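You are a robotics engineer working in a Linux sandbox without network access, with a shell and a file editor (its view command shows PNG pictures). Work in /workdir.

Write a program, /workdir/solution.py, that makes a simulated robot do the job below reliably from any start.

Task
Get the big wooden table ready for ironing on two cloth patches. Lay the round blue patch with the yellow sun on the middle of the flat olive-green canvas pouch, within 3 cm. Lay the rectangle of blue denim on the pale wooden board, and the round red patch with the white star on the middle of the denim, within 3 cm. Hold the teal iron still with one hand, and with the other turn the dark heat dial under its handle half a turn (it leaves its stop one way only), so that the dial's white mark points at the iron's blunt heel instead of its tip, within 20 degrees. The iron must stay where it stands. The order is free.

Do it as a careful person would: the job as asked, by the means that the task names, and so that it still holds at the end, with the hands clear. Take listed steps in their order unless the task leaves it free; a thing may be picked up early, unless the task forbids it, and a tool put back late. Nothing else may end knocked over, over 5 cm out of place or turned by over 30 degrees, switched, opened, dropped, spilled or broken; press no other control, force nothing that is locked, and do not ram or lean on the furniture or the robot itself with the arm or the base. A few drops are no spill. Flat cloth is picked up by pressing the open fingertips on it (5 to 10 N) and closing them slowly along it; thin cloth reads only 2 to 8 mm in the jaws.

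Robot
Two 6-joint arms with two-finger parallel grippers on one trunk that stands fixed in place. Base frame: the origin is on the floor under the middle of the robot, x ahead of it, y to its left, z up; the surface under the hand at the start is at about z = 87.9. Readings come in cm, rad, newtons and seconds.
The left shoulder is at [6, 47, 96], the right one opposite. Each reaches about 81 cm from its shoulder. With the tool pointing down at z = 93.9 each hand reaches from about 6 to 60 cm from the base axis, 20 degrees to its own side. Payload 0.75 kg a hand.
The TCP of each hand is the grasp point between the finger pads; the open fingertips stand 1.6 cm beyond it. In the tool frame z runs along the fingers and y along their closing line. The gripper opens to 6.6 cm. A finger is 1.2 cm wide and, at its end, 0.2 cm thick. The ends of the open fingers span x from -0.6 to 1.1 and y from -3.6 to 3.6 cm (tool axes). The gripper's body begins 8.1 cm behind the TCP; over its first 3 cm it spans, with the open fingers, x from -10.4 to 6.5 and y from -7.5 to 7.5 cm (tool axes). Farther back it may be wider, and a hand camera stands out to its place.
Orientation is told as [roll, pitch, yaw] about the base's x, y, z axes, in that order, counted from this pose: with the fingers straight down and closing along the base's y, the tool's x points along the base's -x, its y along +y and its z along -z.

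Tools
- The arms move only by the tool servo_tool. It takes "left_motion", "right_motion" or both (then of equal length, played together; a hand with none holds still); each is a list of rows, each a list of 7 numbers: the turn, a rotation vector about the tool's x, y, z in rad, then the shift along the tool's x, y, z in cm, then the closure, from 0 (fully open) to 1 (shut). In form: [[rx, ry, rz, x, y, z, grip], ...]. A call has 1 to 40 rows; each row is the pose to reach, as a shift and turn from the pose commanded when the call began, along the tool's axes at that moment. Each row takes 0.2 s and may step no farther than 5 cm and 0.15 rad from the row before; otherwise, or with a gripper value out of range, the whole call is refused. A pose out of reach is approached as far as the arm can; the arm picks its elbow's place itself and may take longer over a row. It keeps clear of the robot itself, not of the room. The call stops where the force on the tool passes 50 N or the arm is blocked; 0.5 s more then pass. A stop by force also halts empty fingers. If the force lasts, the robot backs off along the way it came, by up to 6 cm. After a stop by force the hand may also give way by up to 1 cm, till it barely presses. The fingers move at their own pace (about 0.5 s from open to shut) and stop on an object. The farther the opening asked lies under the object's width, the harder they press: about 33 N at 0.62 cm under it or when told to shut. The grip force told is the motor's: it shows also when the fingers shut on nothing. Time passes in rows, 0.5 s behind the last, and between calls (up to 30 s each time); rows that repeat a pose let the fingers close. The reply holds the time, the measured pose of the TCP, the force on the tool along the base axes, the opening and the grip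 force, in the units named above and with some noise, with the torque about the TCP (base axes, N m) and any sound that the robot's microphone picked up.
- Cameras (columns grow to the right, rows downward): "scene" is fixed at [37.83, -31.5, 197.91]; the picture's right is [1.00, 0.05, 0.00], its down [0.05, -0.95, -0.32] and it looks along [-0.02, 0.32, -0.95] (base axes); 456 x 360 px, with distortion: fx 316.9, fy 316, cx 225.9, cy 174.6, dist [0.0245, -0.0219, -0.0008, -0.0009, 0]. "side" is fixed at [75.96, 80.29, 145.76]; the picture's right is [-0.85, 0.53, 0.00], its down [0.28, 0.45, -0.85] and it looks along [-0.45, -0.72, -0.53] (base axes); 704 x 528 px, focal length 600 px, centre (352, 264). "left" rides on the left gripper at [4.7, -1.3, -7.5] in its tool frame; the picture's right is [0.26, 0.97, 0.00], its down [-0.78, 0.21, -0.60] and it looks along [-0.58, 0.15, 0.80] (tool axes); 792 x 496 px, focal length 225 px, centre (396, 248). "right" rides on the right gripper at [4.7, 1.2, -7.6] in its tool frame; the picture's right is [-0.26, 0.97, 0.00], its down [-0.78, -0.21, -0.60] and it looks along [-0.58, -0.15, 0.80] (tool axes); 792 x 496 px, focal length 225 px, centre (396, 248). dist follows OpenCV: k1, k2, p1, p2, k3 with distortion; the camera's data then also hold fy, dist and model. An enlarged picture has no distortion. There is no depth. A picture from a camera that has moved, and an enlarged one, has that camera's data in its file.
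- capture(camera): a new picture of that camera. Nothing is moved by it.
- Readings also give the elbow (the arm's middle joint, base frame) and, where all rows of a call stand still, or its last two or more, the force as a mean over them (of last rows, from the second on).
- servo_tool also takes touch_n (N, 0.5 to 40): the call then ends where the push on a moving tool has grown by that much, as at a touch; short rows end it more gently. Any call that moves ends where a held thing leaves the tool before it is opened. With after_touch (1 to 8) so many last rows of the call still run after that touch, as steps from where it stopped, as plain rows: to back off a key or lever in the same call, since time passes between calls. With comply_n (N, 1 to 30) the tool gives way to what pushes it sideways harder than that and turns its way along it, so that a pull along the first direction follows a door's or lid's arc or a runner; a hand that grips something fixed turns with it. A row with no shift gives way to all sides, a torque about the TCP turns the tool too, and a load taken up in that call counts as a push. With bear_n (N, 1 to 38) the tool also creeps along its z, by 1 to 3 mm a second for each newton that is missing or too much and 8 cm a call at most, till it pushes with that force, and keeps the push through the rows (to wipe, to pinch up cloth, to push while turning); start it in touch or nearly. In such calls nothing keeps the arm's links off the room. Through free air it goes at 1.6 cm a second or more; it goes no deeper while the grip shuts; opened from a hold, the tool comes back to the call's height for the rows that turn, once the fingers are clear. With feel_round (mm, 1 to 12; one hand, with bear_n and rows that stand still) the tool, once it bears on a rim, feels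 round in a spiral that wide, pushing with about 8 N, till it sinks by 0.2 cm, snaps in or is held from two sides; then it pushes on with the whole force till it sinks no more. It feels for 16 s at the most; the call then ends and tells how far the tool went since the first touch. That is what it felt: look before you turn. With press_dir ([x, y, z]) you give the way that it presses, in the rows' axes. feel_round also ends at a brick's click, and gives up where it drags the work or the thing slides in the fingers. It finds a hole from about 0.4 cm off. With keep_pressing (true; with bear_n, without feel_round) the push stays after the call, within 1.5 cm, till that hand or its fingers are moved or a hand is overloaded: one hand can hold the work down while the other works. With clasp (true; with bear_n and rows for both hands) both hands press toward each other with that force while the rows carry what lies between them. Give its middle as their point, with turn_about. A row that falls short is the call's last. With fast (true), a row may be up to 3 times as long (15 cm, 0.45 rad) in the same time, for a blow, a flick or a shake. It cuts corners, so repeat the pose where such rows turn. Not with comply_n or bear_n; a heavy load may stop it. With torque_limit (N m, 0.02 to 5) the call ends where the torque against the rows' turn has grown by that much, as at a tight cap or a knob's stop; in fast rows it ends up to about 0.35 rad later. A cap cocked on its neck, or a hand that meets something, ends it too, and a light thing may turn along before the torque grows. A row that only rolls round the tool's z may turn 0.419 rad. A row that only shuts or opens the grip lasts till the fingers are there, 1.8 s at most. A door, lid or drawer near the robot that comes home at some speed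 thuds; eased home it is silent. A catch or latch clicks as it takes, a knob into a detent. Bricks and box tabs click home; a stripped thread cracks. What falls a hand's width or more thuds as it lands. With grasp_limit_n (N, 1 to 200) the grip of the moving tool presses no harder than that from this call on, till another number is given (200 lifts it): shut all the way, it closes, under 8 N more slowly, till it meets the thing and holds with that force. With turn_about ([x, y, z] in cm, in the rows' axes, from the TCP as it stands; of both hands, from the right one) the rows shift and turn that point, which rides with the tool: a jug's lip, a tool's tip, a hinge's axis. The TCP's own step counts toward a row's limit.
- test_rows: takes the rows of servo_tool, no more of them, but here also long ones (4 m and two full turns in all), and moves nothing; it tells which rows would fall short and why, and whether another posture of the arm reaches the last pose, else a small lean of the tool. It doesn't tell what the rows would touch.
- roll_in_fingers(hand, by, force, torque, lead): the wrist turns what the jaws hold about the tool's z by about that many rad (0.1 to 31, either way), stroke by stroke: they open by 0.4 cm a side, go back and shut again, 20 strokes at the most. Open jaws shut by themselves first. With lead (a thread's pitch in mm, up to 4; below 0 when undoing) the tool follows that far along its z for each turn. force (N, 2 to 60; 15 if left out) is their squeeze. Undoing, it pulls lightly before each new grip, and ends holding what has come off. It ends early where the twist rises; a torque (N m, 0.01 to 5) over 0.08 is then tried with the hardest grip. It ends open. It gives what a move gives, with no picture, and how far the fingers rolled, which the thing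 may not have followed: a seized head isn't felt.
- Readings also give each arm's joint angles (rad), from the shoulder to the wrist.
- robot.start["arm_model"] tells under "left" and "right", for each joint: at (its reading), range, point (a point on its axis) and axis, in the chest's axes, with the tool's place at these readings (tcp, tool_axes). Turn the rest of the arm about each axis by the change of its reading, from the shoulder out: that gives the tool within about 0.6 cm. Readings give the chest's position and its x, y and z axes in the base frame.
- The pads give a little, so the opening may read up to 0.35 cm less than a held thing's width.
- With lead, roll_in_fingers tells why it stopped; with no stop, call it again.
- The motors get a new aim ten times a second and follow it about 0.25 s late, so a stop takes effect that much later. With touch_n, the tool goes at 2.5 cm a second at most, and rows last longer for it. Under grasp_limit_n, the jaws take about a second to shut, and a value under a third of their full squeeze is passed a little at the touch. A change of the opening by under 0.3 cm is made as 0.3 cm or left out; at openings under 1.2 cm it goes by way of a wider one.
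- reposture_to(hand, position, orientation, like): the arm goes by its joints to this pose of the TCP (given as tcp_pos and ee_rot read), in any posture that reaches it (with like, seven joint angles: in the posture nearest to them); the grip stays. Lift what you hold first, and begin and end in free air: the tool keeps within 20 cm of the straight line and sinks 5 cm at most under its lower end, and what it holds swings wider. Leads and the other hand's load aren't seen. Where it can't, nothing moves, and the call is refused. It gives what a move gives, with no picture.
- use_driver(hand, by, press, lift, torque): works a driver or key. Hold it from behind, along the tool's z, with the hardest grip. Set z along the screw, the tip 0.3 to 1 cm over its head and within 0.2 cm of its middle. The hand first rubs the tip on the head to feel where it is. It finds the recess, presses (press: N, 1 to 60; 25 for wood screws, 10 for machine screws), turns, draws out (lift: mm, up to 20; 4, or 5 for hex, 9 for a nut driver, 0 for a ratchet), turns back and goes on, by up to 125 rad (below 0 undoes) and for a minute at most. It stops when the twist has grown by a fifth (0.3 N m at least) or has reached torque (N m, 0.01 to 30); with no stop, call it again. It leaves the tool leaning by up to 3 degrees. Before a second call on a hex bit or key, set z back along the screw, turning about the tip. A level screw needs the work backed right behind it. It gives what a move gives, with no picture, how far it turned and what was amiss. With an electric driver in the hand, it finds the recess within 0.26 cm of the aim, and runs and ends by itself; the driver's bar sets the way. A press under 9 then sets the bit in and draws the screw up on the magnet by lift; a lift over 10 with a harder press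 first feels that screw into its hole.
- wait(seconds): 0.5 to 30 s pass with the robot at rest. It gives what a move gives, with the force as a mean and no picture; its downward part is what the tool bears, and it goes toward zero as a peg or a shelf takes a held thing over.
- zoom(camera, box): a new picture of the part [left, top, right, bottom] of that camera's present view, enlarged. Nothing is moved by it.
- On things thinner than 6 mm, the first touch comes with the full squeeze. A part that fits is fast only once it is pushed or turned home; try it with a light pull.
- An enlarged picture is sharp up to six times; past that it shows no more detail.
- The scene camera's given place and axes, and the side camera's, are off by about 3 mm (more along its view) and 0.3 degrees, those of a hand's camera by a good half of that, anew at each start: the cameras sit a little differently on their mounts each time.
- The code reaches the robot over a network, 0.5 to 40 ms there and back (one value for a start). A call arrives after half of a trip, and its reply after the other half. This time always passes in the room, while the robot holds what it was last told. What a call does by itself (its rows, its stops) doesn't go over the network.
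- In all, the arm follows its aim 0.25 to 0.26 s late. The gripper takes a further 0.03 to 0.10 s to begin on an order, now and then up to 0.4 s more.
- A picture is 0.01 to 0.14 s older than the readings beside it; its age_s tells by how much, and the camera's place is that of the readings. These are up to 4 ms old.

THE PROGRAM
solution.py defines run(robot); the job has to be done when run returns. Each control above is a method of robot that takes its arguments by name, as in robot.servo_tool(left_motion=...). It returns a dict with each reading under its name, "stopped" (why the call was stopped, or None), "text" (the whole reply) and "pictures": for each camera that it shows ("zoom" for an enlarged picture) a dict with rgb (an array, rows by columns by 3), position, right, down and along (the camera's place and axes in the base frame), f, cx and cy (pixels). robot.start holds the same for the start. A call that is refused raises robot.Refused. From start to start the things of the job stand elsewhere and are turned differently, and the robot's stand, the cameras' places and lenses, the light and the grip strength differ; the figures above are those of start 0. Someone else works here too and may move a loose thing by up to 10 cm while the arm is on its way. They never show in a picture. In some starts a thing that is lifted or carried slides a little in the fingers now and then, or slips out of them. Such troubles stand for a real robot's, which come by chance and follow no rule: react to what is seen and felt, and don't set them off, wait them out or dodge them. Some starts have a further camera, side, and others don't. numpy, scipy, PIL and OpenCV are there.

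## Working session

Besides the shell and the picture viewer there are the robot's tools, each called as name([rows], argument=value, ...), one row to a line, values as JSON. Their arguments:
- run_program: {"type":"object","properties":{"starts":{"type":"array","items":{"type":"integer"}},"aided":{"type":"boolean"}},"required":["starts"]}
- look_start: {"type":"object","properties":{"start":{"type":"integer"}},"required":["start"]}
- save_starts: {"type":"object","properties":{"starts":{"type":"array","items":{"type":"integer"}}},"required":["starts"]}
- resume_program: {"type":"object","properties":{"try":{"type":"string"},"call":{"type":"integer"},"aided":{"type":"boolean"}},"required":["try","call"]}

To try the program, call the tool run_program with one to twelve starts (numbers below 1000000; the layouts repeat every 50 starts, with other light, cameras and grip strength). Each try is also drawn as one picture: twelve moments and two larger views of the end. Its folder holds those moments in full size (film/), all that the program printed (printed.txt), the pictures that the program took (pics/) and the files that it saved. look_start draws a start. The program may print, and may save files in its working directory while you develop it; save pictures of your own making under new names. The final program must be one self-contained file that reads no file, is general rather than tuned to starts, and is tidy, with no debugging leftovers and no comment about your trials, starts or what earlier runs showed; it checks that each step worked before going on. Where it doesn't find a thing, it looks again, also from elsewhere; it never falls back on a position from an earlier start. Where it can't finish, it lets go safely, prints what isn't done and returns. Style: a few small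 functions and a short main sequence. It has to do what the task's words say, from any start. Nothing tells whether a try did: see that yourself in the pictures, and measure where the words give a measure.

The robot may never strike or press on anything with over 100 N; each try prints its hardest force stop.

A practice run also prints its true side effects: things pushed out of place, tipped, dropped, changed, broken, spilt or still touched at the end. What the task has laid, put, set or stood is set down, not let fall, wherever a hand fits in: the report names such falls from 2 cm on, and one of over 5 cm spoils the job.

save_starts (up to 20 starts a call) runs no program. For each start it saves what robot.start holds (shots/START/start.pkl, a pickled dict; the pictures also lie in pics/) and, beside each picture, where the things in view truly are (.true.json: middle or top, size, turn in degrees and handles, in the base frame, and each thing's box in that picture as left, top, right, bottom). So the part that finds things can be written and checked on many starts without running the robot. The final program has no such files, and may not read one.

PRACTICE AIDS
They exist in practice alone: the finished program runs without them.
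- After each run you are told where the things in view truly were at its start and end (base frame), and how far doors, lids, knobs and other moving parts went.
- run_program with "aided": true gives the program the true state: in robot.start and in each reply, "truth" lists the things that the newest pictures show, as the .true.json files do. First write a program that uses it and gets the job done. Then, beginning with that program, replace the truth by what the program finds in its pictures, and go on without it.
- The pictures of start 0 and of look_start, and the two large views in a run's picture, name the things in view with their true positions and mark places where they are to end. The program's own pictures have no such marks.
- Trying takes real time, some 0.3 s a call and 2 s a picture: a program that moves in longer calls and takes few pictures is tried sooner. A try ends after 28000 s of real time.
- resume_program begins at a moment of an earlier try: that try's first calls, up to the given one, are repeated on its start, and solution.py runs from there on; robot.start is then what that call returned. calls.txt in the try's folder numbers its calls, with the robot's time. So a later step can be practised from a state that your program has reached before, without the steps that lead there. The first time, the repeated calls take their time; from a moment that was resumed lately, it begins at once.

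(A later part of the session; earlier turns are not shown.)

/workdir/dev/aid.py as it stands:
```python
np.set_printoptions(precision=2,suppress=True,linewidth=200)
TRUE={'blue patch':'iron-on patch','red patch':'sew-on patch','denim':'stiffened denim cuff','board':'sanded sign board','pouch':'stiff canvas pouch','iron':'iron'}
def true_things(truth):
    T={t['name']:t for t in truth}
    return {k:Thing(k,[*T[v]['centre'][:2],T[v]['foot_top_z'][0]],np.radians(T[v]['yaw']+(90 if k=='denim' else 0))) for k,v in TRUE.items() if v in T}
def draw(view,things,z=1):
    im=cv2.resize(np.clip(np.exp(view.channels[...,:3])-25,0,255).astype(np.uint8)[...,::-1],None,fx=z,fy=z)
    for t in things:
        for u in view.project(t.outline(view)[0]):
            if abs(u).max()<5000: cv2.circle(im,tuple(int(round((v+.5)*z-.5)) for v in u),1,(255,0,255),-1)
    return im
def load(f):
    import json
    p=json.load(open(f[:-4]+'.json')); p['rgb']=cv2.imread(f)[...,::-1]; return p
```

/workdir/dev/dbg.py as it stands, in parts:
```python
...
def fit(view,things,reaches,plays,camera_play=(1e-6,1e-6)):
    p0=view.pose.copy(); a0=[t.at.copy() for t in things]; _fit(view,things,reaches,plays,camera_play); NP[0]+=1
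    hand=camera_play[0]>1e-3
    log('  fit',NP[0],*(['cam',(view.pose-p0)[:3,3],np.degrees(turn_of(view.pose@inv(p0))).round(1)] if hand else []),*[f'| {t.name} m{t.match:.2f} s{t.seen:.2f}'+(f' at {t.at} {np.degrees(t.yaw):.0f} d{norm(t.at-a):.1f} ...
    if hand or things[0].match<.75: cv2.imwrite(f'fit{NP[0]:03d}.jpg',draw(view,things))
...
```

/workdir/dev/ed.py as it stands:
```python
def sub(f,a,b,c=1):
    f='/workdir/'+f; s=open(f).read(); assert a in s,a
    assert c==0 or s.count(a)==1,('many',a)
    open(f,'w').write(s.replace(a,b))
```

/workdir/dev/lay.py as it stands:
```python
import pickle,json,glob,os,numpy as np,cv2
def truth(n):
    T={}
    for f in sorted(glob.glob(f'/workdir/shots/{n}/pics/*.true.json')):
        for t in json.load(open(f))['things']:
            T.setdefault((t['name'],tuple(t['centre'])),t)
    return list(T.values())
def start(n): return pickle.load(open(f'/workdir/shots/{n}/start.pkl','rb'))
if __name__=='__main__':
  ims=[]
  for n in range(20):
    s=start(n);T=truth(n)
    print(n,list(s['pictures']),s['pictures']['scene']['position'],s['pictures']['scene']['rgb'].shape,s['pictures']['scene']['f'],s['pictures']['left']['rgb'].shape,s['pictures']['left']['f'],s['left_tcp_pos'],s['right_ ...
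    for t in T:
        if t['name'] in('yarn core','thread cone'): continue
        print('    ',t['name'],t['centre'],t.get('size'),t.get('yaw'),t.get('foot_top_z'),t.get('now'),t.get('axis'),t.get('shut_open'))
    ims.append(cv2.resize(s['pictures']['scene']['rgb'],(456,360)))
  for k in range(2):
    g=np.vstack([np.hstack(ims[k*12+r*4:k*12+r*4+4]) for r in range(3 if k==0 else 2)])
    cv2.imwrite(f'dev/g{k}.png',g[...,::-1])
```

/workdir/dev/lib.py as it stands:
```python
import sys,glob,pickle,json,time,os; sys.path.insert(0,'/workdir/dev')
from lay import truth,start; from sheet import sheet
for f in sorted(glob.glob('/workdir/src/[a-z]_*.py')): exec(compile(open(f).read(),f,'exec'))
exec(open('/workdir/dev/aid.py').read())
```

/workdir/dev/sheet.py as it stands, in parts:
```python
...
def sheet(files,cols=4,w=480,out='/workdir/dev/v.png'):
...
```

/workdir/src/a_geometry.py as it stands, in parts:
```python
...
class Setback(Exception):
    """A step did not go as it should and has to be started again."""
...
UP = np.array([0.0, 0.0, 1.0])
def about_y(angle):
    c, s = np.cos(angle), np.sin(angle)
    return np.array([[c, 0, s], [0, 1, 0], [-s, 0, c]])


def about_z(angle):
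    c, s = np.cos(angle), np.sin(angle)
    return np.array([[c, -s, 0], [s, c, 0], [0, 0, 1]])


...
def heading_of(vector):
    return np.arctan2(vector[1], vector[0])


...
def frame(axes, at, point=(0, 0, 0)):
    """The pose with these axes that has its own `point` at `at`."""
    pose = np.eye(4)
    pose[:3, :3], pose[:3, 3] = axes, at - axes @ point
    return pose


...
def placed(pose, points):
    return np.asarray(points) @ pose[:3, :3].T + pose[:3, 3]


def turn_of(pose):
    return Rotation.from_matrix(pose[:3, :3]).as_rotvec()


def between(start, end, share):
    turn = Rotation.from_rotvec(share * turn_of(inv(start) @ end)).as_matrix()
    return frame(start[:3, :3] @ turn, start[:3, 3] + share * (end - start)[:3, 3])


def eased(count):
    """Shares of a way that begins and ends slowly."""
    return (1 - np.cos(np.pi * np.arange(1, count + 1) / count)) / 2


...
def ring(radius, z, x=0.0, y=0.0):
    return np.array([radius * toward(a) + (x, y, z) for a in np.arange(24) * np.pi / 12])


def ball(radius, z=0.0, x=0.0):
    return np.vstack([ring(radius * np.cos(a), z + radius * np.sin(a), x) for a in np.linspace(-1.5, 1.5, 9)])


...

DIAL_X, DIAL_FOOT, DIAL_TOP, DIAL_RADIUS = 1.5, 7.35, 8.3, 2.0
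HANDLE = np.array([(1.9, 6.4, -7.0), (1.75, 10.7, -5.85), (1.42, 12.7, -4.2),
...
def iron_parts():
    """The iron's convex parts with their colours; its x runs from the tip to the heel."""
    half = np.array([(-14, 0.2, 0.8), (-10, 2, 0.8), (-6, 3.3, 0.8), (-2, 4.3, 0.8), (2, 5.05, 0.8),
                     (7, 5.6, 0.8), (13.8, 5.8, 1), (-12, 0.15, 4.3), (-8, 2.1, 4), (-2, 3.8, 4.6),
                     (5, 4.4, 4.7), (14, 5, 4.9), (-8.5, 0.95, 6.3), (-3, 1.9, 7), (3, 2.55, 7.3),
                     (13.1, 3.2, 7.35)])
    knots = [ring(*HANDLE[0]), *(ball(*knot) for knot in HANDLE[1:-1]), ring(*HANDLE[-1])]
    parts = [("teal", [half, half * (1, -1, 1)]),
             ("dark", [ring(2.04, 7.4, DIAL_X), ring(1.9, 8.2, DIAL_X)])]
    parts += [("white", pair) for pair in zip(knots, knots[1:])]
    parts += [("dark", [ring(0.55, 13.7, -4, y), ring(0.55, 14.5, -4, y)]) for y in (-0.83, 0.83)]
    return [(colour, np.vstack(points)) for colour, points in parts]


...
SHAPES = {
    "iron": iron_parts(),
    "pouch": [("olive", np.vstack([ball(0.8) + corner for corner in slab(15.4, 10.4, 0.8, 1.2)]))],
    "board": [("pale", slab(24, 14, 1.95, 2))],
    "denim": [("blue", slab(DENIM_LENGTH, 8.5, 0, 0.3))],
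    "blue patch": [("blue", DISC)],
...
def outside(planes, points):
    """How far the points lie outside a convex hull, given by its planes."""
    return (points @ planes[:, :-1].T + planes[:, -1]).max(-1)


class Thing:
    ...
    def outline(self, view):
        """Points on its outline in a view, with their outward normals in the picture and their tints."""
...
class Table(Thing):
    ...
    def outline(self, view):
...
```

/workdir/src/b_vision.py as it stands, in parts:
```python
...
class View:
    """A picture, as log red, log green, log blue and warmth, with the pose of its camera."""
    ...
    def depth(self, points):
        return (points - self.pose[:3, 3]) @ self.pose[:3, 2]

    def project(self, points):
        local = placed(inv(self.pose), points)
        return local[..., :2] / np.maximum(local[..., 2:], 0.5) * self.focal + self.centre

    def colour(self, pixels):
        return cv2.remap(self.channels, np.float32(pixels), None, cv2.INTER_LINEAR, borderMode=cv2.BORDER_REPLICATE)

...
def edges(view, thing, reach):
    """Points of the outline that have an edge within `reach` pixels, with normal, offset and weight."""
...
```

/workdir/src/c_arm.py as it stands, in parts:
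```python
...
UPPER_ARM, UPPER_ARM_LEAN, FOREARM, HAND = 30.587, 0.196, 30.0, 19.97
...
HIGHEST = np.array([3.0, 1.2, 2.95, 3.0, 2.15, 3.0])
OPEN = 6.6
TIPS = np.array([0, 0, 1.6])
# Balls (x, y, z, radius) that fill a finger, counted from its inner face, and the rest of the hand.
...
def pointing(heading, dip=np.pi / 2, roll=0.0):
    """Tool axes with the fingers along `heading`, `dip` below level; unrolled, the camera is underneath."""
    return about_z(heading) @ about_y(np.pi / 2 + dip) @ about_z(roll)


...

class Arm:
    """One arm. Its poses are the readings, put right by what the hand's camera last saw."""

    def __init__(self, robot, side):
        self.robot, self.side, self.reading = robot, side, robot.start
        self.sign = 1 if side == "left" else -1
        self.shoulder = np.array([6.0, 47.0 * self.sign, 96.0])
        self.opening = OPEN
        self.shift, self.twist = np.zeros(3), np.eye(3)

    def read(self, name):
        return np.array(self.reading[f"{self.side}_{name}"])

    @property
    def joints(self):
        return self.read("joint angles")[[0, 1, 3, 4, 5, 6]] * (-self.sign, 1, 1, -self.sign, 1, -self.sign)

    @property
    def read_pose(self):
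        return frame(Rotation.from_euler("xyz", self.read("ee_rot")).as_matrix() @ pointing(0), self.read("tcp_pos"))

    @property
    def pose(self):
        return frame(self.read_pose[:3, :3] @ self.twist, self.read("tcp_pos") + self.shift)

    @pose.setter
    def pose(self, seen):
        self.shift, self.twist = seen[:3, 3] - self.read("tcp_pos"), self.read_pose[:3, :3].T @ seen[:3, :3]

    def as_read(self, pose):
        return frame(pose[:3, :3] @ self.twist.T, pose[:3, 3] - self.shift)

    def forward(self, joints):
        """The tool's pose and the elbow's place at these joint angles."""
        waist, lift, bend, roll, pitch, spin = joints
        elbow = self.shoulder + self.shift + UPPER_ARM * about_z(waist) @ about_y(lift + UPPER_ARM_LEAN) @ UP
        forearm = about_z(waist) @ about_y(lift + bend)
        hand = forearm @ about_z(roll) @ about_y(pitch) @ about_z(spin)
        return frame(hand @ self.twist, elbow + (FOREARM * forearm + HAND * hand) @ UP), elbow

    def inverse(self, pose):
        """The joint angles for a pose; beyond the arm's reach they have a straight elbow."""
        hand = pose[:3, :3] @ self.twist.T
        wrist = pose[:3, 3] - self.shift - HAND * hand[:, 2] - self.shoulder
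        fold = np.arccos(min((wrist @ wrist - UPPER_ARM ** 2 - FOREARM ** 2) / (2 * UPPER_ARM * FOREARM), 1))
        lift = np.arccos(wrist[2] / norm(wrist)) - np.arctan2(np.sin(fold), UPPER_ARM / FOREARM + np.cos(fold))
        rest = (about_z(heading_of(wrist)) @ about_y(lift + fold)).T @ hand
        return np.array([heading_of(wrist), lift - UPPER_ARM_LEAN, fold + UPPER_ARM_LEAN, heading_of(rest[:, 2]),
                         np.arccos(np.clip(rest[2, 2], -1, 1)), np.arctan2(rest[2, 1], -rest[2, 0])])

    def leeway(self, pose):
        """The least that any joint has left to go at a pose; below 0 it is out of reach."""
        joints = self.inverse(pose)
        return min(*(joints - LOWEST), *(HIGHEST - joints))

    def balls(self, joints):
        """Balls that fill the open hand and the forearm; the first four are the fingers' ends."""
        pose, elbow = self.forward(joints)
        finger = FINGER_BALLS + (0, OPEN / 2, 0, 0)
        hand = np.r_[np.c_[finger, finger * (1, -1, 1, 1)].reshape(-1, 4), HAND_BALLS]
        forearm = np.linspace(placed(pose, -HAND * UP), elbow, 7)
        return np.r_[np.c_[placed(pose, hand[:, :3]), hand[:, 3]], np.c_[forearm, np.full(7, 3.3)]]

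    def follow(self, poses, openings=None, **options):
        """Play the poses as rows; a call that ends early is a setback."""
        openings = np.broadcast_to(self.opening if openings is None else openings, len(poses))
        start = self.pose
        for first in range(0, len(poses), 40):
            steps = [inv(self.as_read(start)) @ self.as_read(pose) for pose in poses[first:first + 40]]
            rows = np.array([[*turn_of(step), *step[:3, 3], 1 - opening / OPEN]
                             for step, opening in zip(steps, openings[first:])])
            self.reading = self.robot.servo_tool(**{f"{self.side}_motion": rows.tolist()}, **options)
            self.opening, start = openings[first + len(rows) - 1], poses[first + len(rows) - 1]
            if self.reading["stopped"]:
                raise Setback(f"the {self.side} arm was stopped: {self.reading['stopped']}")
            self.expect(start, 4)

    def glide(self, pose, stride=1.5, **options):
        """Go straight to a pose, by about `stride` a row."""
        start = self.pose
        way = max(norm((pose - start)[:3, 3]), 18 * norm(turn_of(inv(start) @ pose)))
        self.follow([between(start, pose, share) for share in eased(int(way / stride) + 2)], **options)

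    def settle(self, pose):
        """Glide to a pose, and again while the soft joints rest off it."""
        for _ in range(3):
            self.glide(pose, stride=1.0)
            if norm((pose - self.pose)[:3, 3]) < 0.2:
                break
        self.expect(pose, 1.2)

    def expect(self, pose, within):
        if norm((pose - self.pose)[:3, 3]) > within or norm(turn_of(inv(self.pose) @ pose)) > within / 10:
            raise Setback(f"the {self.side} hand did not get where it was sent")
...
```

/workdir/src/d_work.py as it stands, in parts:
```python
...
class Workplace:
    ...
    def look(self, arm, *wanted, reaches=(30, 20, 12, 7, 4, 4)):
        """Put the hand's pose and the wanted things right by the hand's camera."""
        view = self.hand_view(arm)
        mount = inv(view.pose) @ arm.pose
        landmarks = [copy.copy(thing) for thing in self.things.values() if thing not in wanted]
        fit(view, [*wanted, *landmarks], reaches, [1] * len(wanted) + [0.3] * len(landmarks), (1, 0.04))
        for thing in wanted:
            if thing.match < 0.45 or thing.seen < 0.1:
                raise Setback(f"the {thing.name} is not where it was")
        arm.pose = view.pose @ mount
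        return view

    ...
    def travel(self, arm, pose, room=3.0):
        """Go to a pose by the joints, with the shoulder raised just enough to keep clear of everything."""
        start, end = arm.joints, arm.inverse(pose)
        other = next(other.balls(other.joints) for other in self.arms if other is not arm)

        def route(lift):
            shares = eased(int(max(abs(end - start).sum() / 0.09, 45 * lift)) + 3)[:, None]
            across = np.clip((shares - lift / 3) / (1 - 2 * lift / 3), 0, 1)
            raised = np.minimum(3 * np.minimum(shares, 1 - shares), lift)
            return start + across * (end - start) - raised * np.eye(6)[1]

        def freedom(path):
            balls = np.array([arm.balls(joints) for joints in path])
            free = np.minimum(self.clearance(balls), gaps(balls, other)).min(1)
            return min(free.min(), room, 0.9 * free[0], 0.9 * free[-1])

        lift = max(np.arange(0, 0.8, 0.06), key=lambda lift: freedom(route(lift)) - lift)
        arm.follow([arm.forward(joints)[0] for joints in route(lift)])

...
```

View /workdir/dev/v.png

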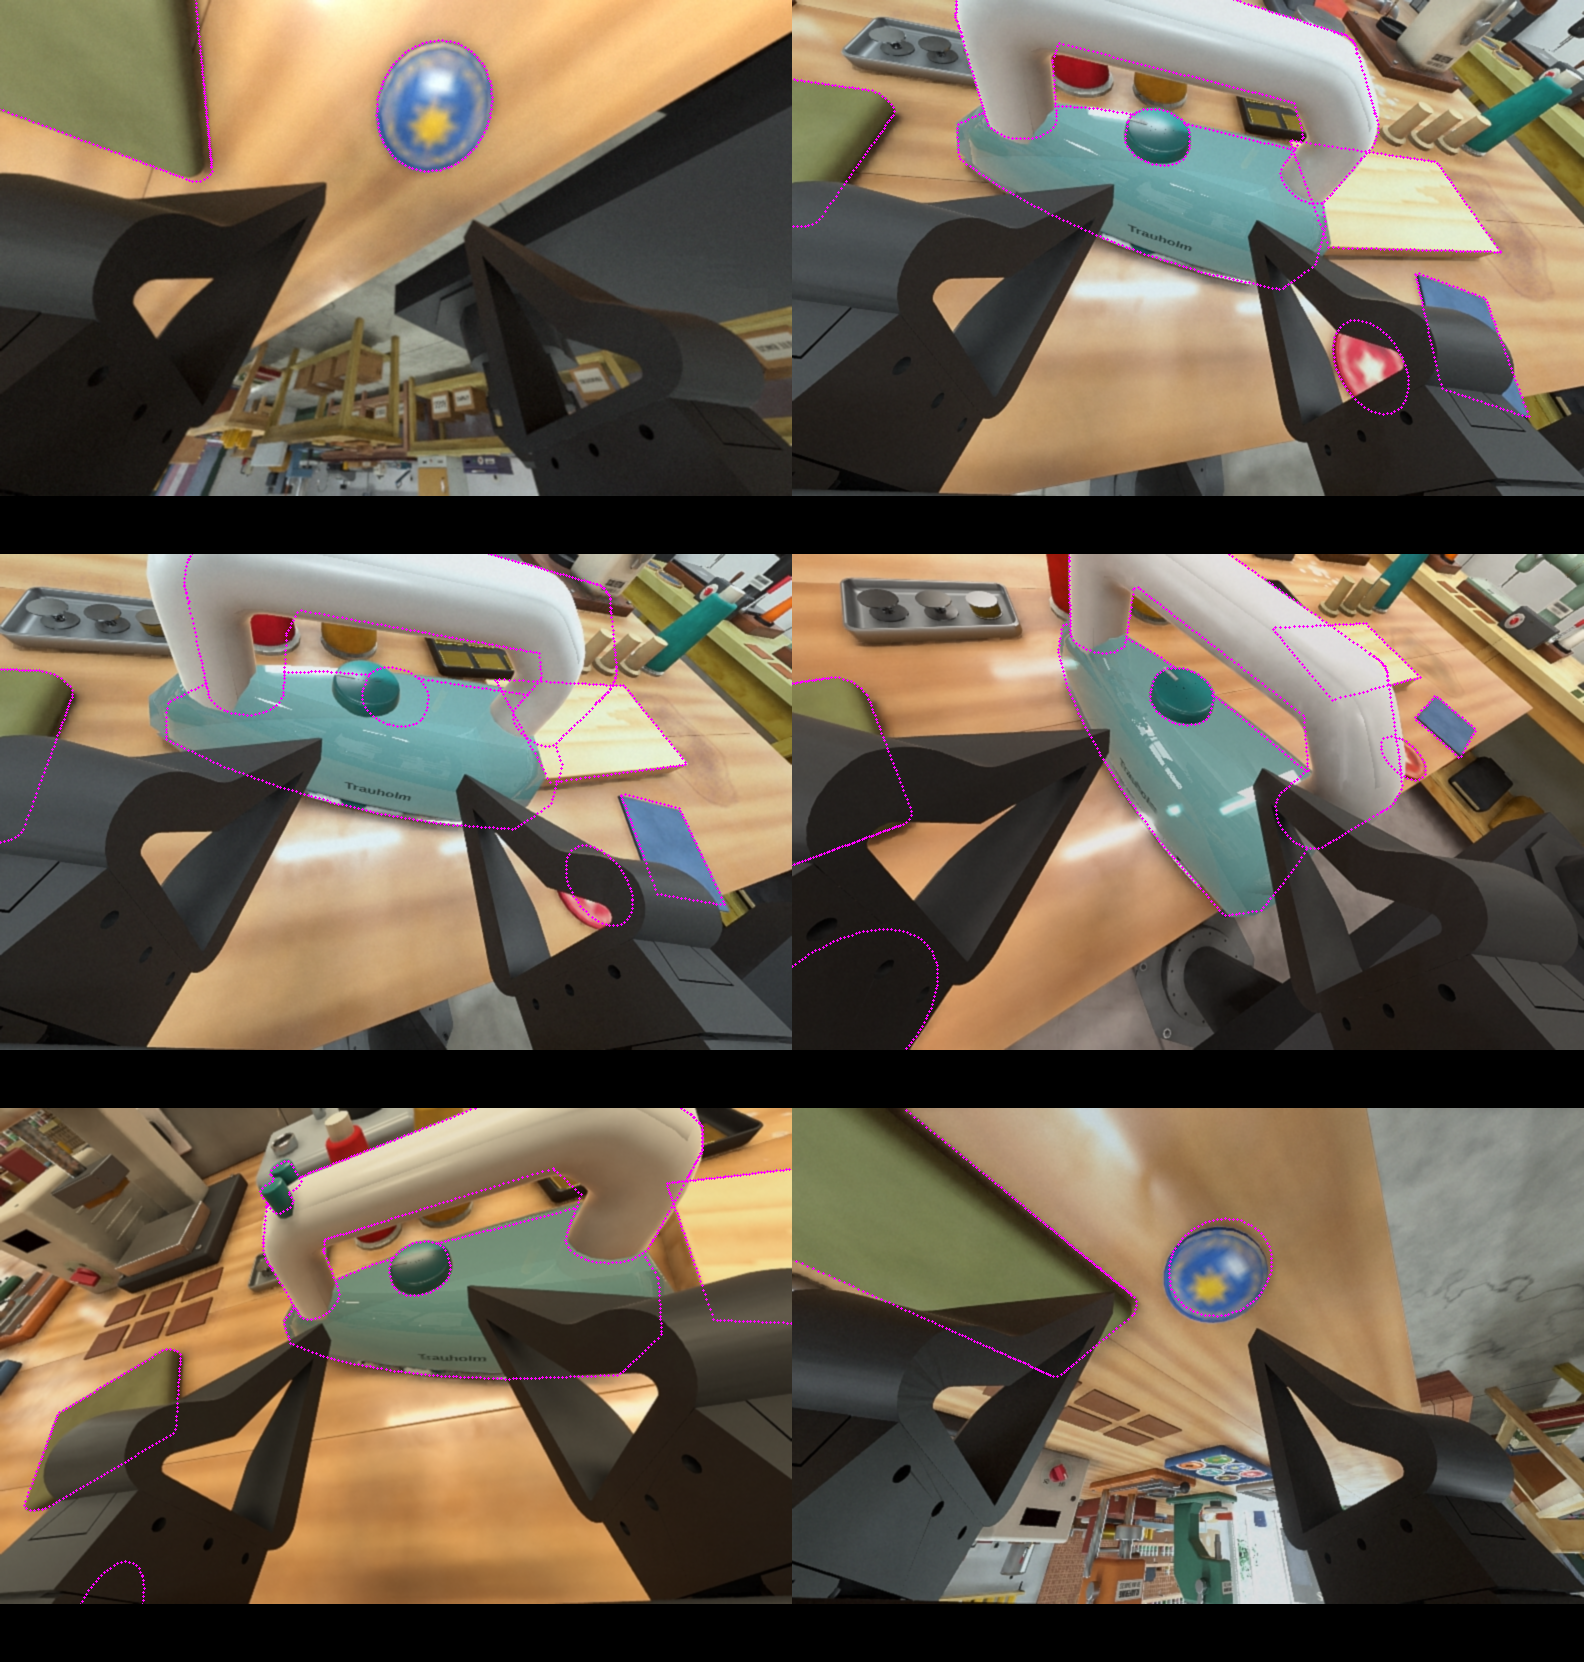

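```bash
cd /workdir && python3 - <<'E'
import sys,re; sys.path.insert(0,'dev')
from ed import sub
s=open('src/c_arm.py').read()
a=s.index('class Arm:'); b=s.index('    def leeway(')
s=s[:a]+'''class Arm:
    """One arm. Its joint angles and poses are the readings, put right by what the hand's camera has seen."""

    def __init__(self, robot, side):
        self.robot, self.side, self.reading = robot, side, robot.start
        self.sign = 1 if side == "left" else -1
        self.shoulder = np.array([6.0, 47.0 * self.sign, 96.0])
        self.offsets = np.zeros(6)
        self.opening = OPEN

    def read(self, name):
        return np.array(self.reading[f"{self.side}_{name}"])

    @property
    def joints(self):
        signs = (-self.sign, 1, 1, -self.sign, 1, -self.sign)
        return self.read("joint angles")[[0, 1, 3, 4, 5, 6]] * signs + self.offsets

    @property
    def read_pose(self):
        return frame(Rotation.from_euler("xyz", self.read("ee_rot")).as_matrix() @ pointing(0), self.read("tcp_pos"))

    @property
    def pose(self):
        return self.forward(self.joints)

    def calibrate(self, seen):
        """Change the joints' offsets and the shoulder's place as little as explains where the hand is seen."""
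        def change(pose):
            return np.r_[(pose - self.pose)[:3, 3], turn_of(pose @ inv(self.pose))]

        for _ in range(2):
            gains = np.array([change(self.forward(self.joints + step)) / 1e-4 for step in 1e-4 * np.eye(6)])
            gains = np.c_[gains.T, np.eye(6, 3)] * DOUBTS
            update = DOUBTS * (gains.T @ np.linalg.solve(gains @ gains.T + 1e-6 * np.eye(6), change(seen)))
            self.offsets, self.shoulder = self.offsets + update[:6], self.shoulder + update[6:]

    def elbow(self, joints):
        return self.shoulder + UPPER_ARM * about_z(joints[0]) @ about_y(joints[1] + UPPER_ARM_LEAN) @ UP

    def forward(self, joints):
        waist, lift, bend, roll, pitch, spin = joints
        forearm = about_z(waist) @ about_y(lift + bend)
        hand = forearm @ about_z(roll) @ about_y(pitch) @ about_z(spin)
        return frame(hand, self.elbow(joints) + (FOREARM * forearm + HAND * hand) @ UP)

    def inverse(self, pose):
        """The joint angles for a pose; beyond the arm's reach they have a straight elbow."""
        wrist = placed(pose, -HAND * UP) - self.shoulder
        fold = np.arccos(min((wrist @ wrist - UPPER_ARM ** 2 - FOREARM ** 2) / (2 * UPPER_ARM * FOREARM), 1))
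        lift = np.arccos(wrist[2] / norm(wrist)) - np.arctan2(np.sin(fold), UPPER_ARM / FOREARM + np.cos(fold))
        rest = (about_z(heading_of(wrist)) @ about_y(lift + fold)).T @ pose[:3, :3]
        return np.array([heading_of(wrist), lift - UPPER_ARM_LEAN, fold + UPPER_ARM_LEAN, heading_of(rest[:, 2]),
                         np.arccos(np.clip(rest[2, 2], -1, 1)), np.arctan2(rest[2, 1], -rest[2, 0])])

'''+s[b:]
a=s.index('    def follow('); b=s.index('    def glide(')
s=s[:a]+'''    def play(self, path, openings=None, **options):
        """Go through a list of joint angles; a call that ends early or elsewhere is a setback."""
        openings = np.broadcast_to(self.opening if openings is None else openings, len(path))
        marks = [(self.forward(self.joints - self.offsets), self.opening)]
        for joints, opening in zip(path, openings):
            last, pose = marks[-1][0], self.forward(joints - self.offsets)
            count = int(way(last, pose) / 2.6) + 1
            marks += [(between(last, pose, (k + 1) / count), opening) for k in range(count)]
        for first in range(0, len(marks) - 1, 40):
            (start, _), *part = marks[first:first + 41]
            steps = [(inv(start) @ pose, opening) for pose, opening in part]
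            rows = np.array([[*turn_of(step), *step[:3, 3], 1 - opening / OPEN] for step, opening in steps])
            self.reading = self.robot.servo_tool(**{f"{self.side}_motion": rows.tolist()}, **options)
            end, self.opening = part[-1]
            if self.reading["stopped"] or way(self.forward(self.joints - self.offsets), end) > 4:
                raise Setback(f"the {self.side} arm was stopped: {self.reading['stopped'] or 'it fell short'}")

    def follow(self, poses, openings=None, **options):
        self.play([self.inverse(pose) for pose in poses], openings, **options)

'''+s[b:]
open('src/c_arm.py','w').write(s)
sub('src/c_arm.py','''        start = self.pose
        way = max(norm((pose - start)[:3, 3]), 18 * norm(turn_of(inv(start) @ pose)))
        self.follow([between(start, pose, share) for share in eased(int(way / stride) + 2)], **options)''','''        shares = eased(int(way(self.pose, pose) / stride) + 2)
        self.follow([between(self.pose, pose, share) for share in shares], **options)''')
sub('src/c_arm.py','''        self.expect(pose, 1.2)

    def expect(self, pose, within):
        if norm((pose - self.pose)[:3, 3]) > within or norm(turn_of(inv(self.pose) @ pose)) > within / 10:''','''        if way(self.pose, pose) > 1.3:''')
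sub('src/c_arm.py','pose, elbow = self.forward(joints)','pose = self.forward(joints)')
sub('src/c_arm.py','-HAND * UP), elbow, 7)','-HAND * UP), self.elbow(joints), 7)')
sub('src/c_arm.py','OPEN = 6.6\n','''# How far the six joints' readings and the shoulder's x, y and z in the survey are apt to be off.
DOUBTS = np.array([0.02, 0.02, 0.02, 0.04, 0.04, 0.04, 0.6, 0.6, 0.6])
OPEN = 6.6
''')
sub('src/a_geometry.py','def between(','''def way(start, end):
    """How far apart two poses are; a turn counts as the way that it makes the wrist go."""
    return max(norm((end - start)[:3, 3]), 18 * norm(turn_of(inv(start) @ end)))


def between(''')
sub('src/d_work.py','arm.follow([arm.forward(joints)[0] for joints in route(lift)])','arm.play(route(lift))')
sub('src/d_work.py','arm.pose = view.pose @ mount','arm.calibrate(view.pose @ mount)')
E
cat > dev/t7.py <<'E'
from lib import *
from multiprocessing import Pool
class R0: start=None
CF=eval(sys.argv[1])
def one(f):
    S,D=pickle.load(open(f,'rb')); res=[]
    for reaches,cp,keep in CF:
      arms={s:Arm(R0,s) for s in('left','right')}; out=[]
      for side,rd,pic,tr in D:
        a=arms[side] if keep else Arm(R0,side); a.reading=rd
        T=[(Table if k=='table' else Thing)(k,*v) for k,v in S.items()]; v=View(pic); v.pose=a.pose@inv(a.read_pose)@v.pose; mount=inv(v.pose)@a.pose; p0=a.pose
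        near=min(T[1:],key=lambda t:norm(t.top-p0[:3,3]))
        fit(v,T,reaches,[1 if t is near else .3 for t in T],cp); p=v.pose@mount
        n=np.array([len(t.outline(v)[0])*t.seen for t in T]); m=np.array([t.match for t in T])@n/n.sum()
        out.append((m,near.match,norm((p-p0)[:3,3]),np.degrees(norm(turn_of(p@inv(p0)))),norm(near.at-S[near.name][0]))); a.calibrate(p)
      res.append(out)
    return res
if __name__=='__main__':
    F=sorted(glob.glob('runs/020_*/d.pkl')); O=np.array(Pool(2).map(one,F))
    for i,c in enumerate(CF):
        o=O[:,i]; print(c); print(*np.percentile(o.reshape(-1,5),[0,5,50,95,100],axis=0).T)
        print([(F[a][14:16],int(b),o[a,b].round(1).tolist()) for a,b in np.argwhere((o[...,0]<.55)|(o[...,1]<.6))])
E
time OMP_NUM_THREADS=1 python3 dev/t7.py "[((30,20,12,7,4,4),(1,.04),0),((60,45,30,20,12,7,4,4),(1,.04),0),((60,45,30,20,12,7,4,4),(1,.04),1),((45,30,20,12,7,4,4),(.6,.02),1)]"
```

```text
((30, 20, 12, 7, 4, 4), (1, 0.04), 0)
[0.21 0.4  0.79 0.98 0.99] [0.16 0.23 0.93 1.   1.  ] [0.18 0.28 0.96 1.51 2.36] [0.2  0.45 2.55 4.81 6.33] [0.02 0.07 0.24 0.9  3.22]
[('13', 7, [0.6, 0.6, 0.8, 0.7, 0.3]), ('13', 8, [0.6, 0.6, 1.3, 0.6, 0.2]), ('13', 15, [0.3, 0.2, 1.2, 6.3, 0.9]), ('13', 16, [0.2, 0.2, 1.2, 4.7, 0.8]), ('13', 17, [0.4, 0.4, 1.5, 3.9, 0.6]), ('13', 18, [0.7, 0.2, 2.4, 3.2, 1.5]), ('17', 6, [0.4, 0.2, 1.8, 4.9, 2.8]), ('17', 7, [0.4, 0.2, 1.5, 4.8, 3.2]), ('17', 8, [0.4, 0.2, 0.9, 5.2, 2.8]), ('17', 15, [0.6, 0.5, 0.9, 2.5, 0.1]), ('17', 16, [0.5, 0.5, 0.8, 2.6, 0.7]), ('17', 17, [0.6, 0.5, 0.9, 2.3, 0.2]), ('21', 6, [0.5, 0.6, 0.7, 3.3, 0.1]), ('21', 7, [0.5, 0.6, 1.1, 3.1, 0.2]), ('21', 17, [0.6, 0.6, 0.9, 3.1, 0.3]), ('5/', 16, [0.5, 0.7, 0.9, 1.4, 0.6]), ('9/', 7, [0.5, 0.4, 0.5, 1.2, 1.0]), ('9/', 8, [0.4, 0.3, 1.2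, 1.9, 0.5]), ('9/', 15, [0.4, 0.4, 1.2, 3.7, 0.5]), ('9/', 16, [0.3, 0.3, 0.8, 1.5, 0.5])]
((60, 45, 30, 20, 12, 7, 4, 4), (1, 0.04), 0)
[0.4  0.53 0.8  0.98 0.99] [0.2  0.57 0.93 1.   1.  ] [0.18 0.33 0.99 1.77 2.86] [0.19 0.45 2.57 4.85 5.2 ] [0.02 0.07 0.23 0.69 2.79]
[('13', 7, [0.6, 0.6, 0.8, 0.7, 0.3]), ('13', 8, [0.6, 0.6, 1.3, 0.6, 0.2]), ('13', 16, [0.6, 0.6, 1.9, 2.7, 0.3]), ('17', 6, [0.4, 0.2, 1.7, 5.0, 2.8]), ('17', 7, [0.7, 0.6, 1.7, 5.0, 0.3]), ('17', 15, [0.6, 0.5, 0.9, 2.5, 0.1]), ('17', 16, [0.6, 0.6, 1.2, 2.8, 0.7]), ('17', 17, [0.6, 0.5, 0.9, 2.3, 0.1]), ('21', 6, [0.5, 0.6, 0.7, 3.3, 0.1]), ('21', 7, [0.5, 0.6, 1.1, 3.0, 0.2]), ('21', 17, [0.6, 0.6, 0.9, 3.1, 0.3]), ('5/', 6, [0.5, 0.6, 1.5, 5.1, 1.6]), ('5/', 8, [0.5, 0.6, 1.0, 2.2, 0.2]), ('5/', 16, [0.5, 0.6, 2.1, 1.8, 2.1]), ('9/', 8, [0.6, 0.6, 0.9, 1.6, 0.2]), ('9/', 15, [0.6, 0.6, 1.4, 3.5, 0.2]), ('9/', 16, [0.6, 0.6, 1.6, 3.2, 0.1])]
((60, 45, 30, 20, 12, 7, 4, 4), (1, 0.04), 1)
[0.41 0.55 0.81 0.98 0.99] [0.47 0.56 0.93 1.   1.  ] [0.03 0.1  0.46 1.12 1.38] [0.08 0.2  1.   2.99 4.64] [0.03 0.05 0.25 0.55 0.98]
[('13', 7, [0.6, 0.6, 0.4, 0.6, 0.1]), ('13', 8, [0.6, 0.6, 0.3, 0.5, 0.3]), ('13', 16, [0.5, 0.5, 0.2, 0.7, 0.1]), ('17', 7, [0.7, 0.6, 0.0, 0.2, 0.3]), ('17', 15, [0.6, 0.5, 0.3, 1.1, 0.2]), ('17', 16, [0.6, 0.6, 0.2, 0.5, 0.4]), ('17', 17, [0.6, 0.6, 0.1, 1.2, 0.3]), ('21', 6, [0.5, 0.6, 0.4, 0.4, 0.0]), ('21', 7, [0.4, 0.5, 0.2, 0.5, 0.2]), ('21', 17, [0.6, 0.6, 0.2, 1.1, 0.3]), ('5/', 8, [0.5, 0.6, 0.1, 0.7, 0.1]), ('5/', 16, [0.5, 0.6, 1.1, 0.1, 0.8]), ('9/', 8, [0.6, 0.6, 0.3, 0.5, 0.2]), ('9/', 15, [0.6, 0.6, 0.4, 1.1, 0.1]), ('9/', 16, [0.6, 0.6, 0.1, 0.2, 0.0])]
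((45, 30, 20, 12, 7, 4, 4), (0.6, 0.02), 1)
[0.41 0.55 0.8  0.98 0.99] [0.51 0.57 0.93 1.   1.  ] [0.06 0.11 0.37 1.   1.3 ] [0.12 0.14 0.78 2.75 4.4 ] [0.01 0.06 0.21 0.61 0.89]
[('13', 7, [0.6, 0.6, 0.3, 0.5, 0.0]), ('13', 8, [0.6, 0.6, 0.2, 0.4, 0.3]), ('13', 16, [0.6, 0.6, 0.2, 0.5, 0.1]), ('17', 7, [0.7, 0.6, 0.1, 0.1, 0.3]), ('17', 15, [0.6, 0.5, 0.3, 1.0, 0.2]), ('17', 16, [0.6, 0.6, 0.2, 0.7, 0.5]), ('17', 17, [0.6, 0.6, 0.1, 1.5, 0.2]), ('21', 6, [0.5, 0.6, 0.4, 0.4, 0.0]), ('21', 7, [0.4, 0.5, 0.2, 0.4, 0.2]), ('21', 17, [0.6, 0.6, 0.2, 1.0, 0.3]), ('5/', 6, [0.5, 0.6, 0.6, 2.8, 0.3]), ('5/', 8, [0.5, 0.6, 0.1, 0.7, 0.1]), ('5/', 16, [0.5, 0.6, 0.2, 0.1, 0.3]), ('9/', 8, [0.6, 0.6, 0.3, 0.5, 0.2]), ('9/', 15, [0.6, 0.6, 0.4, 0.9, 0.1]), ('9/', 16, [0.6, 0.6, 0.1, 0.2, 0.1])]
real	0m36.286s
user	1m2.470s
sys	0m0.252s
```

```bash
cd /workdir && cat > dev/bundle2.py <<'E'
from lib import *
from scipy.optimize import least_squares
class R0: start=None
B0=np.array([(-14,.2,.8),(-10,2,.8),(-6,3.3,.8),(-2,4.3,.8),(2,5.05,.8),(7,5.6,.8),(13.8,5.8,1),(-12,.15,4.3),(-8,2.1,4),(-2,3.8,4.6),(5,4.4,4.7),(14,5,4.9),(-8.5,.95,6.3),(-3,1.9,7),(3,2.55,7.3),(13.1,3.2,7.35)])
H0=np.array([(1.9,6.4,-7.0),(1.75,10.7,-5.85),(1.42,12.7,-4.2),(1.35,13.1,2),(1.3,13.3,8.35),(1.67,10.9,11.5),(1.9,7.45,11.95)])
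D0=np.array([(2.04,7.4),(1.9,8.1),(1.0,8.4)]); U0=np.array([.55,14.5,-4,.83])
x0=np.r_[B0.ravel(),H0.ravel(),D0.ravel(),U0]
def split(x): return x[:48].reshape(-1,3),x[48:69].reshape(-1,3),x[69:75].reshape(-1,2),x[75:]
RG=ring(1,0); BL=ball(1)
def parts(x):
    B,H,D,U=split(x); K=[(RG if i in(0,len(H)-1) else BL)*r+(xx,0,z) for i,(r,z,xx) in enumerate(H)]
    P=[('teal',[B,B*(1,-1,1)]),('dark',[RG*r+(1.5,0,z) for r,z in D])]+[('white',p) for p in zip(K,K[1:])]+[('dark',[RG*U[0]+(U[2],s*U[3],z) for z in(13.7,U[1])]) for s in(-1,1)]
    return [(c,np.vstack(p)) for c,p in P]
V=[]
for f in sorted(glob.glob('runs/020_*/d.pkl')):
    arms={s:Arm(R0,s) for s in('left','right')}
    for side,rd,pic,tr in pickle.load(open(f,'rb'))[1]:
        a=arms[side]; a.reading=rd; T=true_things(tr); v=View(pic); v.pose=a.pose@inv(a.read_pose)@v.pose; mount=inv(v.pose)@a.pose
        fit(v,list(T.values()),(45,30,20,12,7,4,4),[.04]*len(T),(.6,.03)); a.calibrate(v.pose@mount)
        if T['iron'].seen>.3 and T['iron'].match>.45 and norm(T['iron'].at-v.pose[:3,3])<32: V.append((v,T))
print(len(V)); x=x0
for it in range(4):
    SHAPES['iron']=parts(x); E=[]
    for v,T in V:
        fit(v,list(T.values()),(7,4,4),[.02]*len(T),(.6,.03)); I=T['iron']; m=I.match
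        p,n,o,w=edges(v,I,(12,9,7,6)[it]); uv=v.project(p)
        hs=[ConvexHull(v.project(placed(I.pose,c)),qhull_options='QJ').equations for _,c in SHAPES['iron']]
        k=np.argmin([abs(outside(h,uv)) for h in hs],0); E.append((uv+n*o[:,None],k,w*v.depth(p)/v.focal[0],m))
    print(it,np.percentile([e[3] for e in E],[0,10,50,90]))
    cache={}
    def res(x):
        P=parts(x); r=[]
        for j,(_,c) in enumerate(P):
            key=(j,c.tobytes())
            if key not in cache: cache[key]=np.concatenate([outside(ConvexHull(v.project(placed(T['iron'].pose,c))).equations,uv[k==j])*w[k==j] for (v,T),(uv,k,w,_) in zip(V,E) if (k==j).any()])
            r.append(cache[key])
        return np.r_[np.concatenate(r),(x-x0)*.15]
    x=least_squares(res,x,loss='cauchy',f_scale=.1,max_nfev=8,diff_step=1e-4).x
for a in split(x): print(a.round(2).tolist())
pickle.dump(x,open('dev/iron.pkl','wb')); SHAPES['iron']=parts(x); ims=[]
for v,T in sorted(V,key=lambda a:norm(placed(a[1]['iron'].pose,(1.5,0,8))-a[0].pose[:3,3]))[:24:2]:
    c=v.project(placed(T['iron'].pose,(1.5,0,8))).astype(int)*4; ims.append(draw(v,[T['iron']],4)[max(c[1]-170,0):c[1]+170,c[0]-240:c[0]+240])
sheet(ims,4,400)
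E
time OMP_NUM_THREADS=1 python3 dev/bundle2.py
```

```text
34
0 [0.47 0.54 0.6  0.66]
1 [0.54 0.62 0.65 0.73]
2 [0.55 0.62 0.67 0.76]
3 [0.53 0.65 0.69 0.79]
[[-13.73, -0.0, 1.59], [-12.09, 1.26, 0.75], [-6.72, 3.13, 0.75], [-1.57, 4.35, 0.53], [4.02, 5.38, 0.84], [9.02, 5.71, 0.51], [14.12, 5.51, 1.46], [-11.97, -0.0, 4.48], [-8.0, 2.1, 4.0], [-1.94, 3.67, 4.55], [5.0, 4.4, 4.7], [14.03, 5.16, 4.83], [-7.99, -0.0, 7.54], [0.38, 1.73, 7.7], [2.19, 3.25, 6.84], [13.56, 4.1, 7.08]]
[[1.96, 6.31, -6.95], [1.74, 10.88, -5.81], [1.46, 12.6, -4.34], [1.39, 13.0, 2.33], [1.33, 13.28, 8.59], [1.65, 10.9, 11.59], [1.92, 7.63, 11.9]]
[[2.03, 7.55], [1.93, 8.2], [1.0, 8.4]]
[0.53, 14.51, -4.0, 0.83]
real	0m30.755s
user	0m29.881s
sys	0m0.693s
```

View /workdir/dev/v.png

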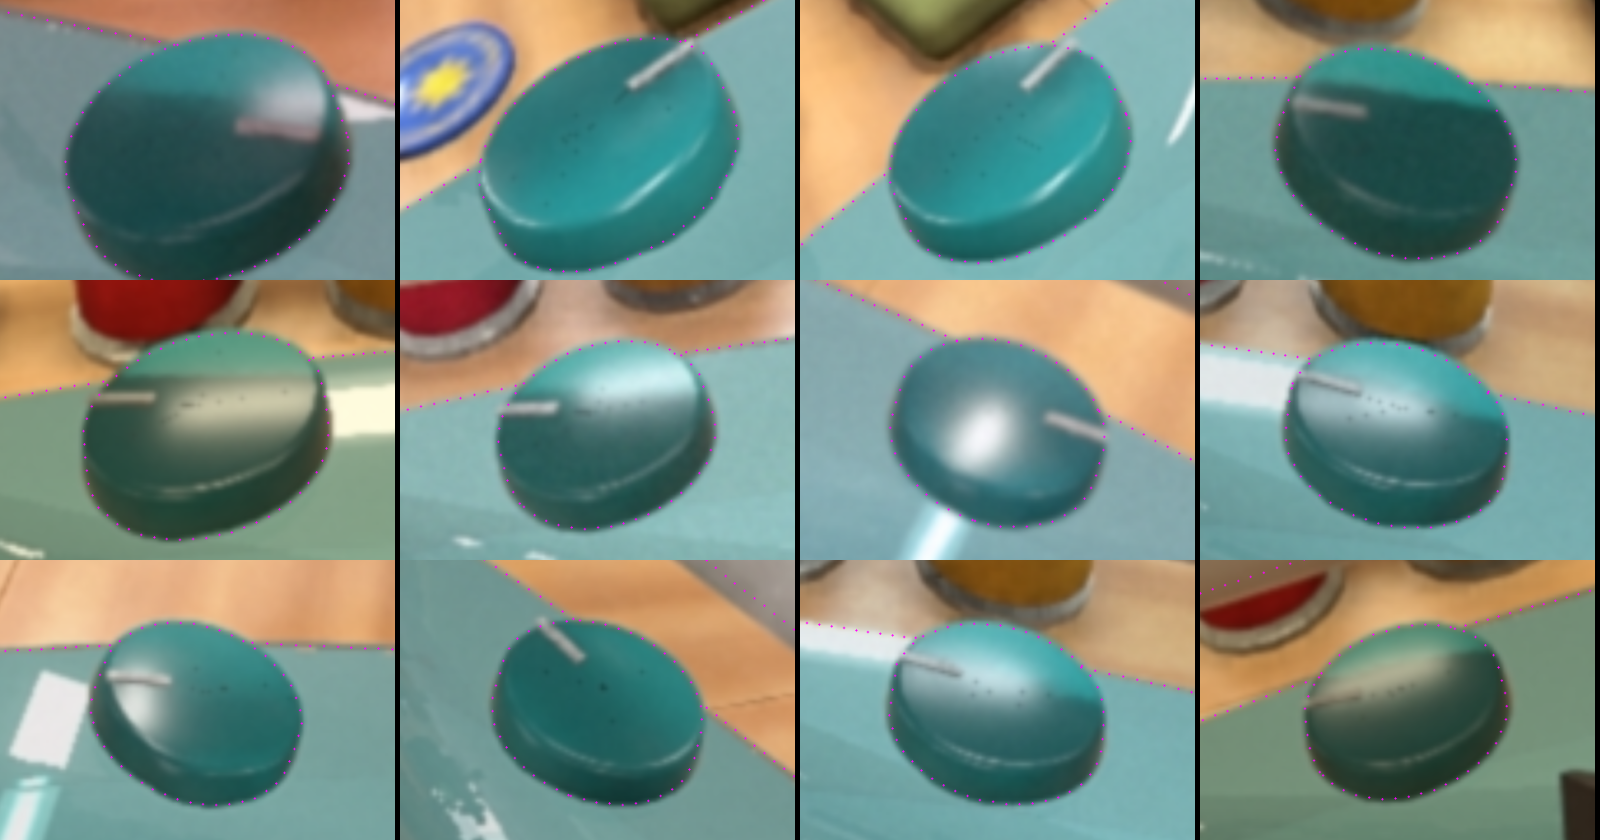

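```bash
cd /workdir && python3 - <<'E'
import sys,re; sys.path.insert(0,'dev')
from ed import sub
s=open('src/a_geometry.py').read()
a=s.index('DIAL_X, DIAL_FOOT'); b=s.index('    knots = [')
s=s[:a]+'''DIAL_X, DIAL_FOOT, DIAL_TOP = 1.5, 7.55, 8.3
HANDLE = np.array([(1.96, 6.3, -6.95), (1.74, 10.9, -5.8), (1.46, 12.6, -4.3),
                   (1.33, 13.3, 8.6), (1.65, 10.9, 11.6), (1.92, 7.6, 11.9)])  # radius, z, x


def iron_parts():
    """The iron's convex parts with their colours; its x runs from the tip to the heel."""
    half = np.array([(-13.8, 0, 1.5), (-12.1, 1.25, 0.75), (-6.7, 3.15, 0.75), (-1.6, 4.35, 0.55), (4, 5.4, 0.8),
                     (9, 5.7, 0.55), (14.1, 5.5, 1.45), (-12, 0, 4.5), (-8, 2.1, 4), (-2, 3.7, 4.55),
                     (14, 5.15, 4.85), (-8, 0, 7.5), (0.4, 1.7, 7.6), (2.2, 3.25, 6.85), (13.55, 4.1, 7.1)])
'''+s[b:]
open('src/a_geometry.py','w').write(s)
sub('src/a_geometry.py','ring(2.04, 7.4, DIAL_X), ring(1.9, 8.2, DIAL_X)','ring(2.03, DIAL_FOOT, DIAL_X), ring(1.93, DIAL_TOP - 0.1, DIAL_X)')
open('src/b_vision.py','a').write('''def mark_turn(view, iron, expected):
    """How far the dial's mark is turned clockwise from the iron's tip, or None where glare hides it."""
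    turns = np.radians(np.arange(-16, 290, 2))
    dial = placed(iron.pose, (DIAL_X, 0, DIAL_TOP + 0.1))

    def along_mark(aside):
        bar = np.linspace((0.9, aside, 0), (1.55, aside, 0), 9)
        return view.colour(view.project(np.array([dial + bar @ about_z(iron.yaw + np.pi - t).T for t in turns])))

    def ridge(width):
        left, right = ((along_mark(0) - along_mark(aside))[..., 0] for aside in (width, -width))
        return np.percentile(np.minimum(left, right), 30, axis=1)

    strength = np.maximum(ridge(0.2), ridge(0.3)) / (1 + (turns - expected) ** 2)
    return turns[strength.argmax()] if strength.max() > 0.06 else None


''')
E
cat > dev/t8.py <<'E'
exec(open('dev/bundle2.py').read().split('print(len(V))')[0])
import inspect
src=open('src/b_vision.py').read(); src=src[src.index('def mark_turn'):].replace(' / (1 + (turns - expected) ** 2)','').replace('return turns[strength.argmax()] if strength.max() > 0.06 else None','near=abs(turns)<.3; return int(np.degrees(turns[near][strength[near].argmax()])),round(float(strength[near].max()),2),round(float(strength[~near].max()),2)')
exec(src)
print([mark_turn(v,T['iron'],0) for v,T in V if norm(placed(T['iron'].pose,(1.5,0,8))-v.pose[:3,3])<18])
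E
python3 dev/t8.py
```

```text
[(16, -0.05, 0.05), (4, 0.6, 0.01), (0, 0.68, 0.01), (10, 0.05, 0.03), (4, 0.68, 0.1), (0, 0.72, 0.0), (8, 0.11, 0.02), (6, 0.19, 0.01), (6, 0.09, 0.02), (0, 0.73, 0.07), (0, 0.78, 0.05), (2, 0.72, 0.04), (6, 0.17, -0.0), (4, 0.75, 0.13), (2, 0.9, 0.02), (0, 0.82, 0.01), (0, 0.87, 0.02), (-2, 0.54, 0.01), (-2, 0.63, 0.14), (0, 0.57, 0.09), (-2, 0.43, 0.04), (2, 0.82, 0.03), (4, 0.91, 0.01), (0, 0.91, 0.03), (0, 0.39, 0.06), (0, 0.63, 0.01), (-2, 0.7, 0.03), (0, 0.49, -0.0), (-16, 0.01, -0.01), (0, 0.74, 0.0)]
```

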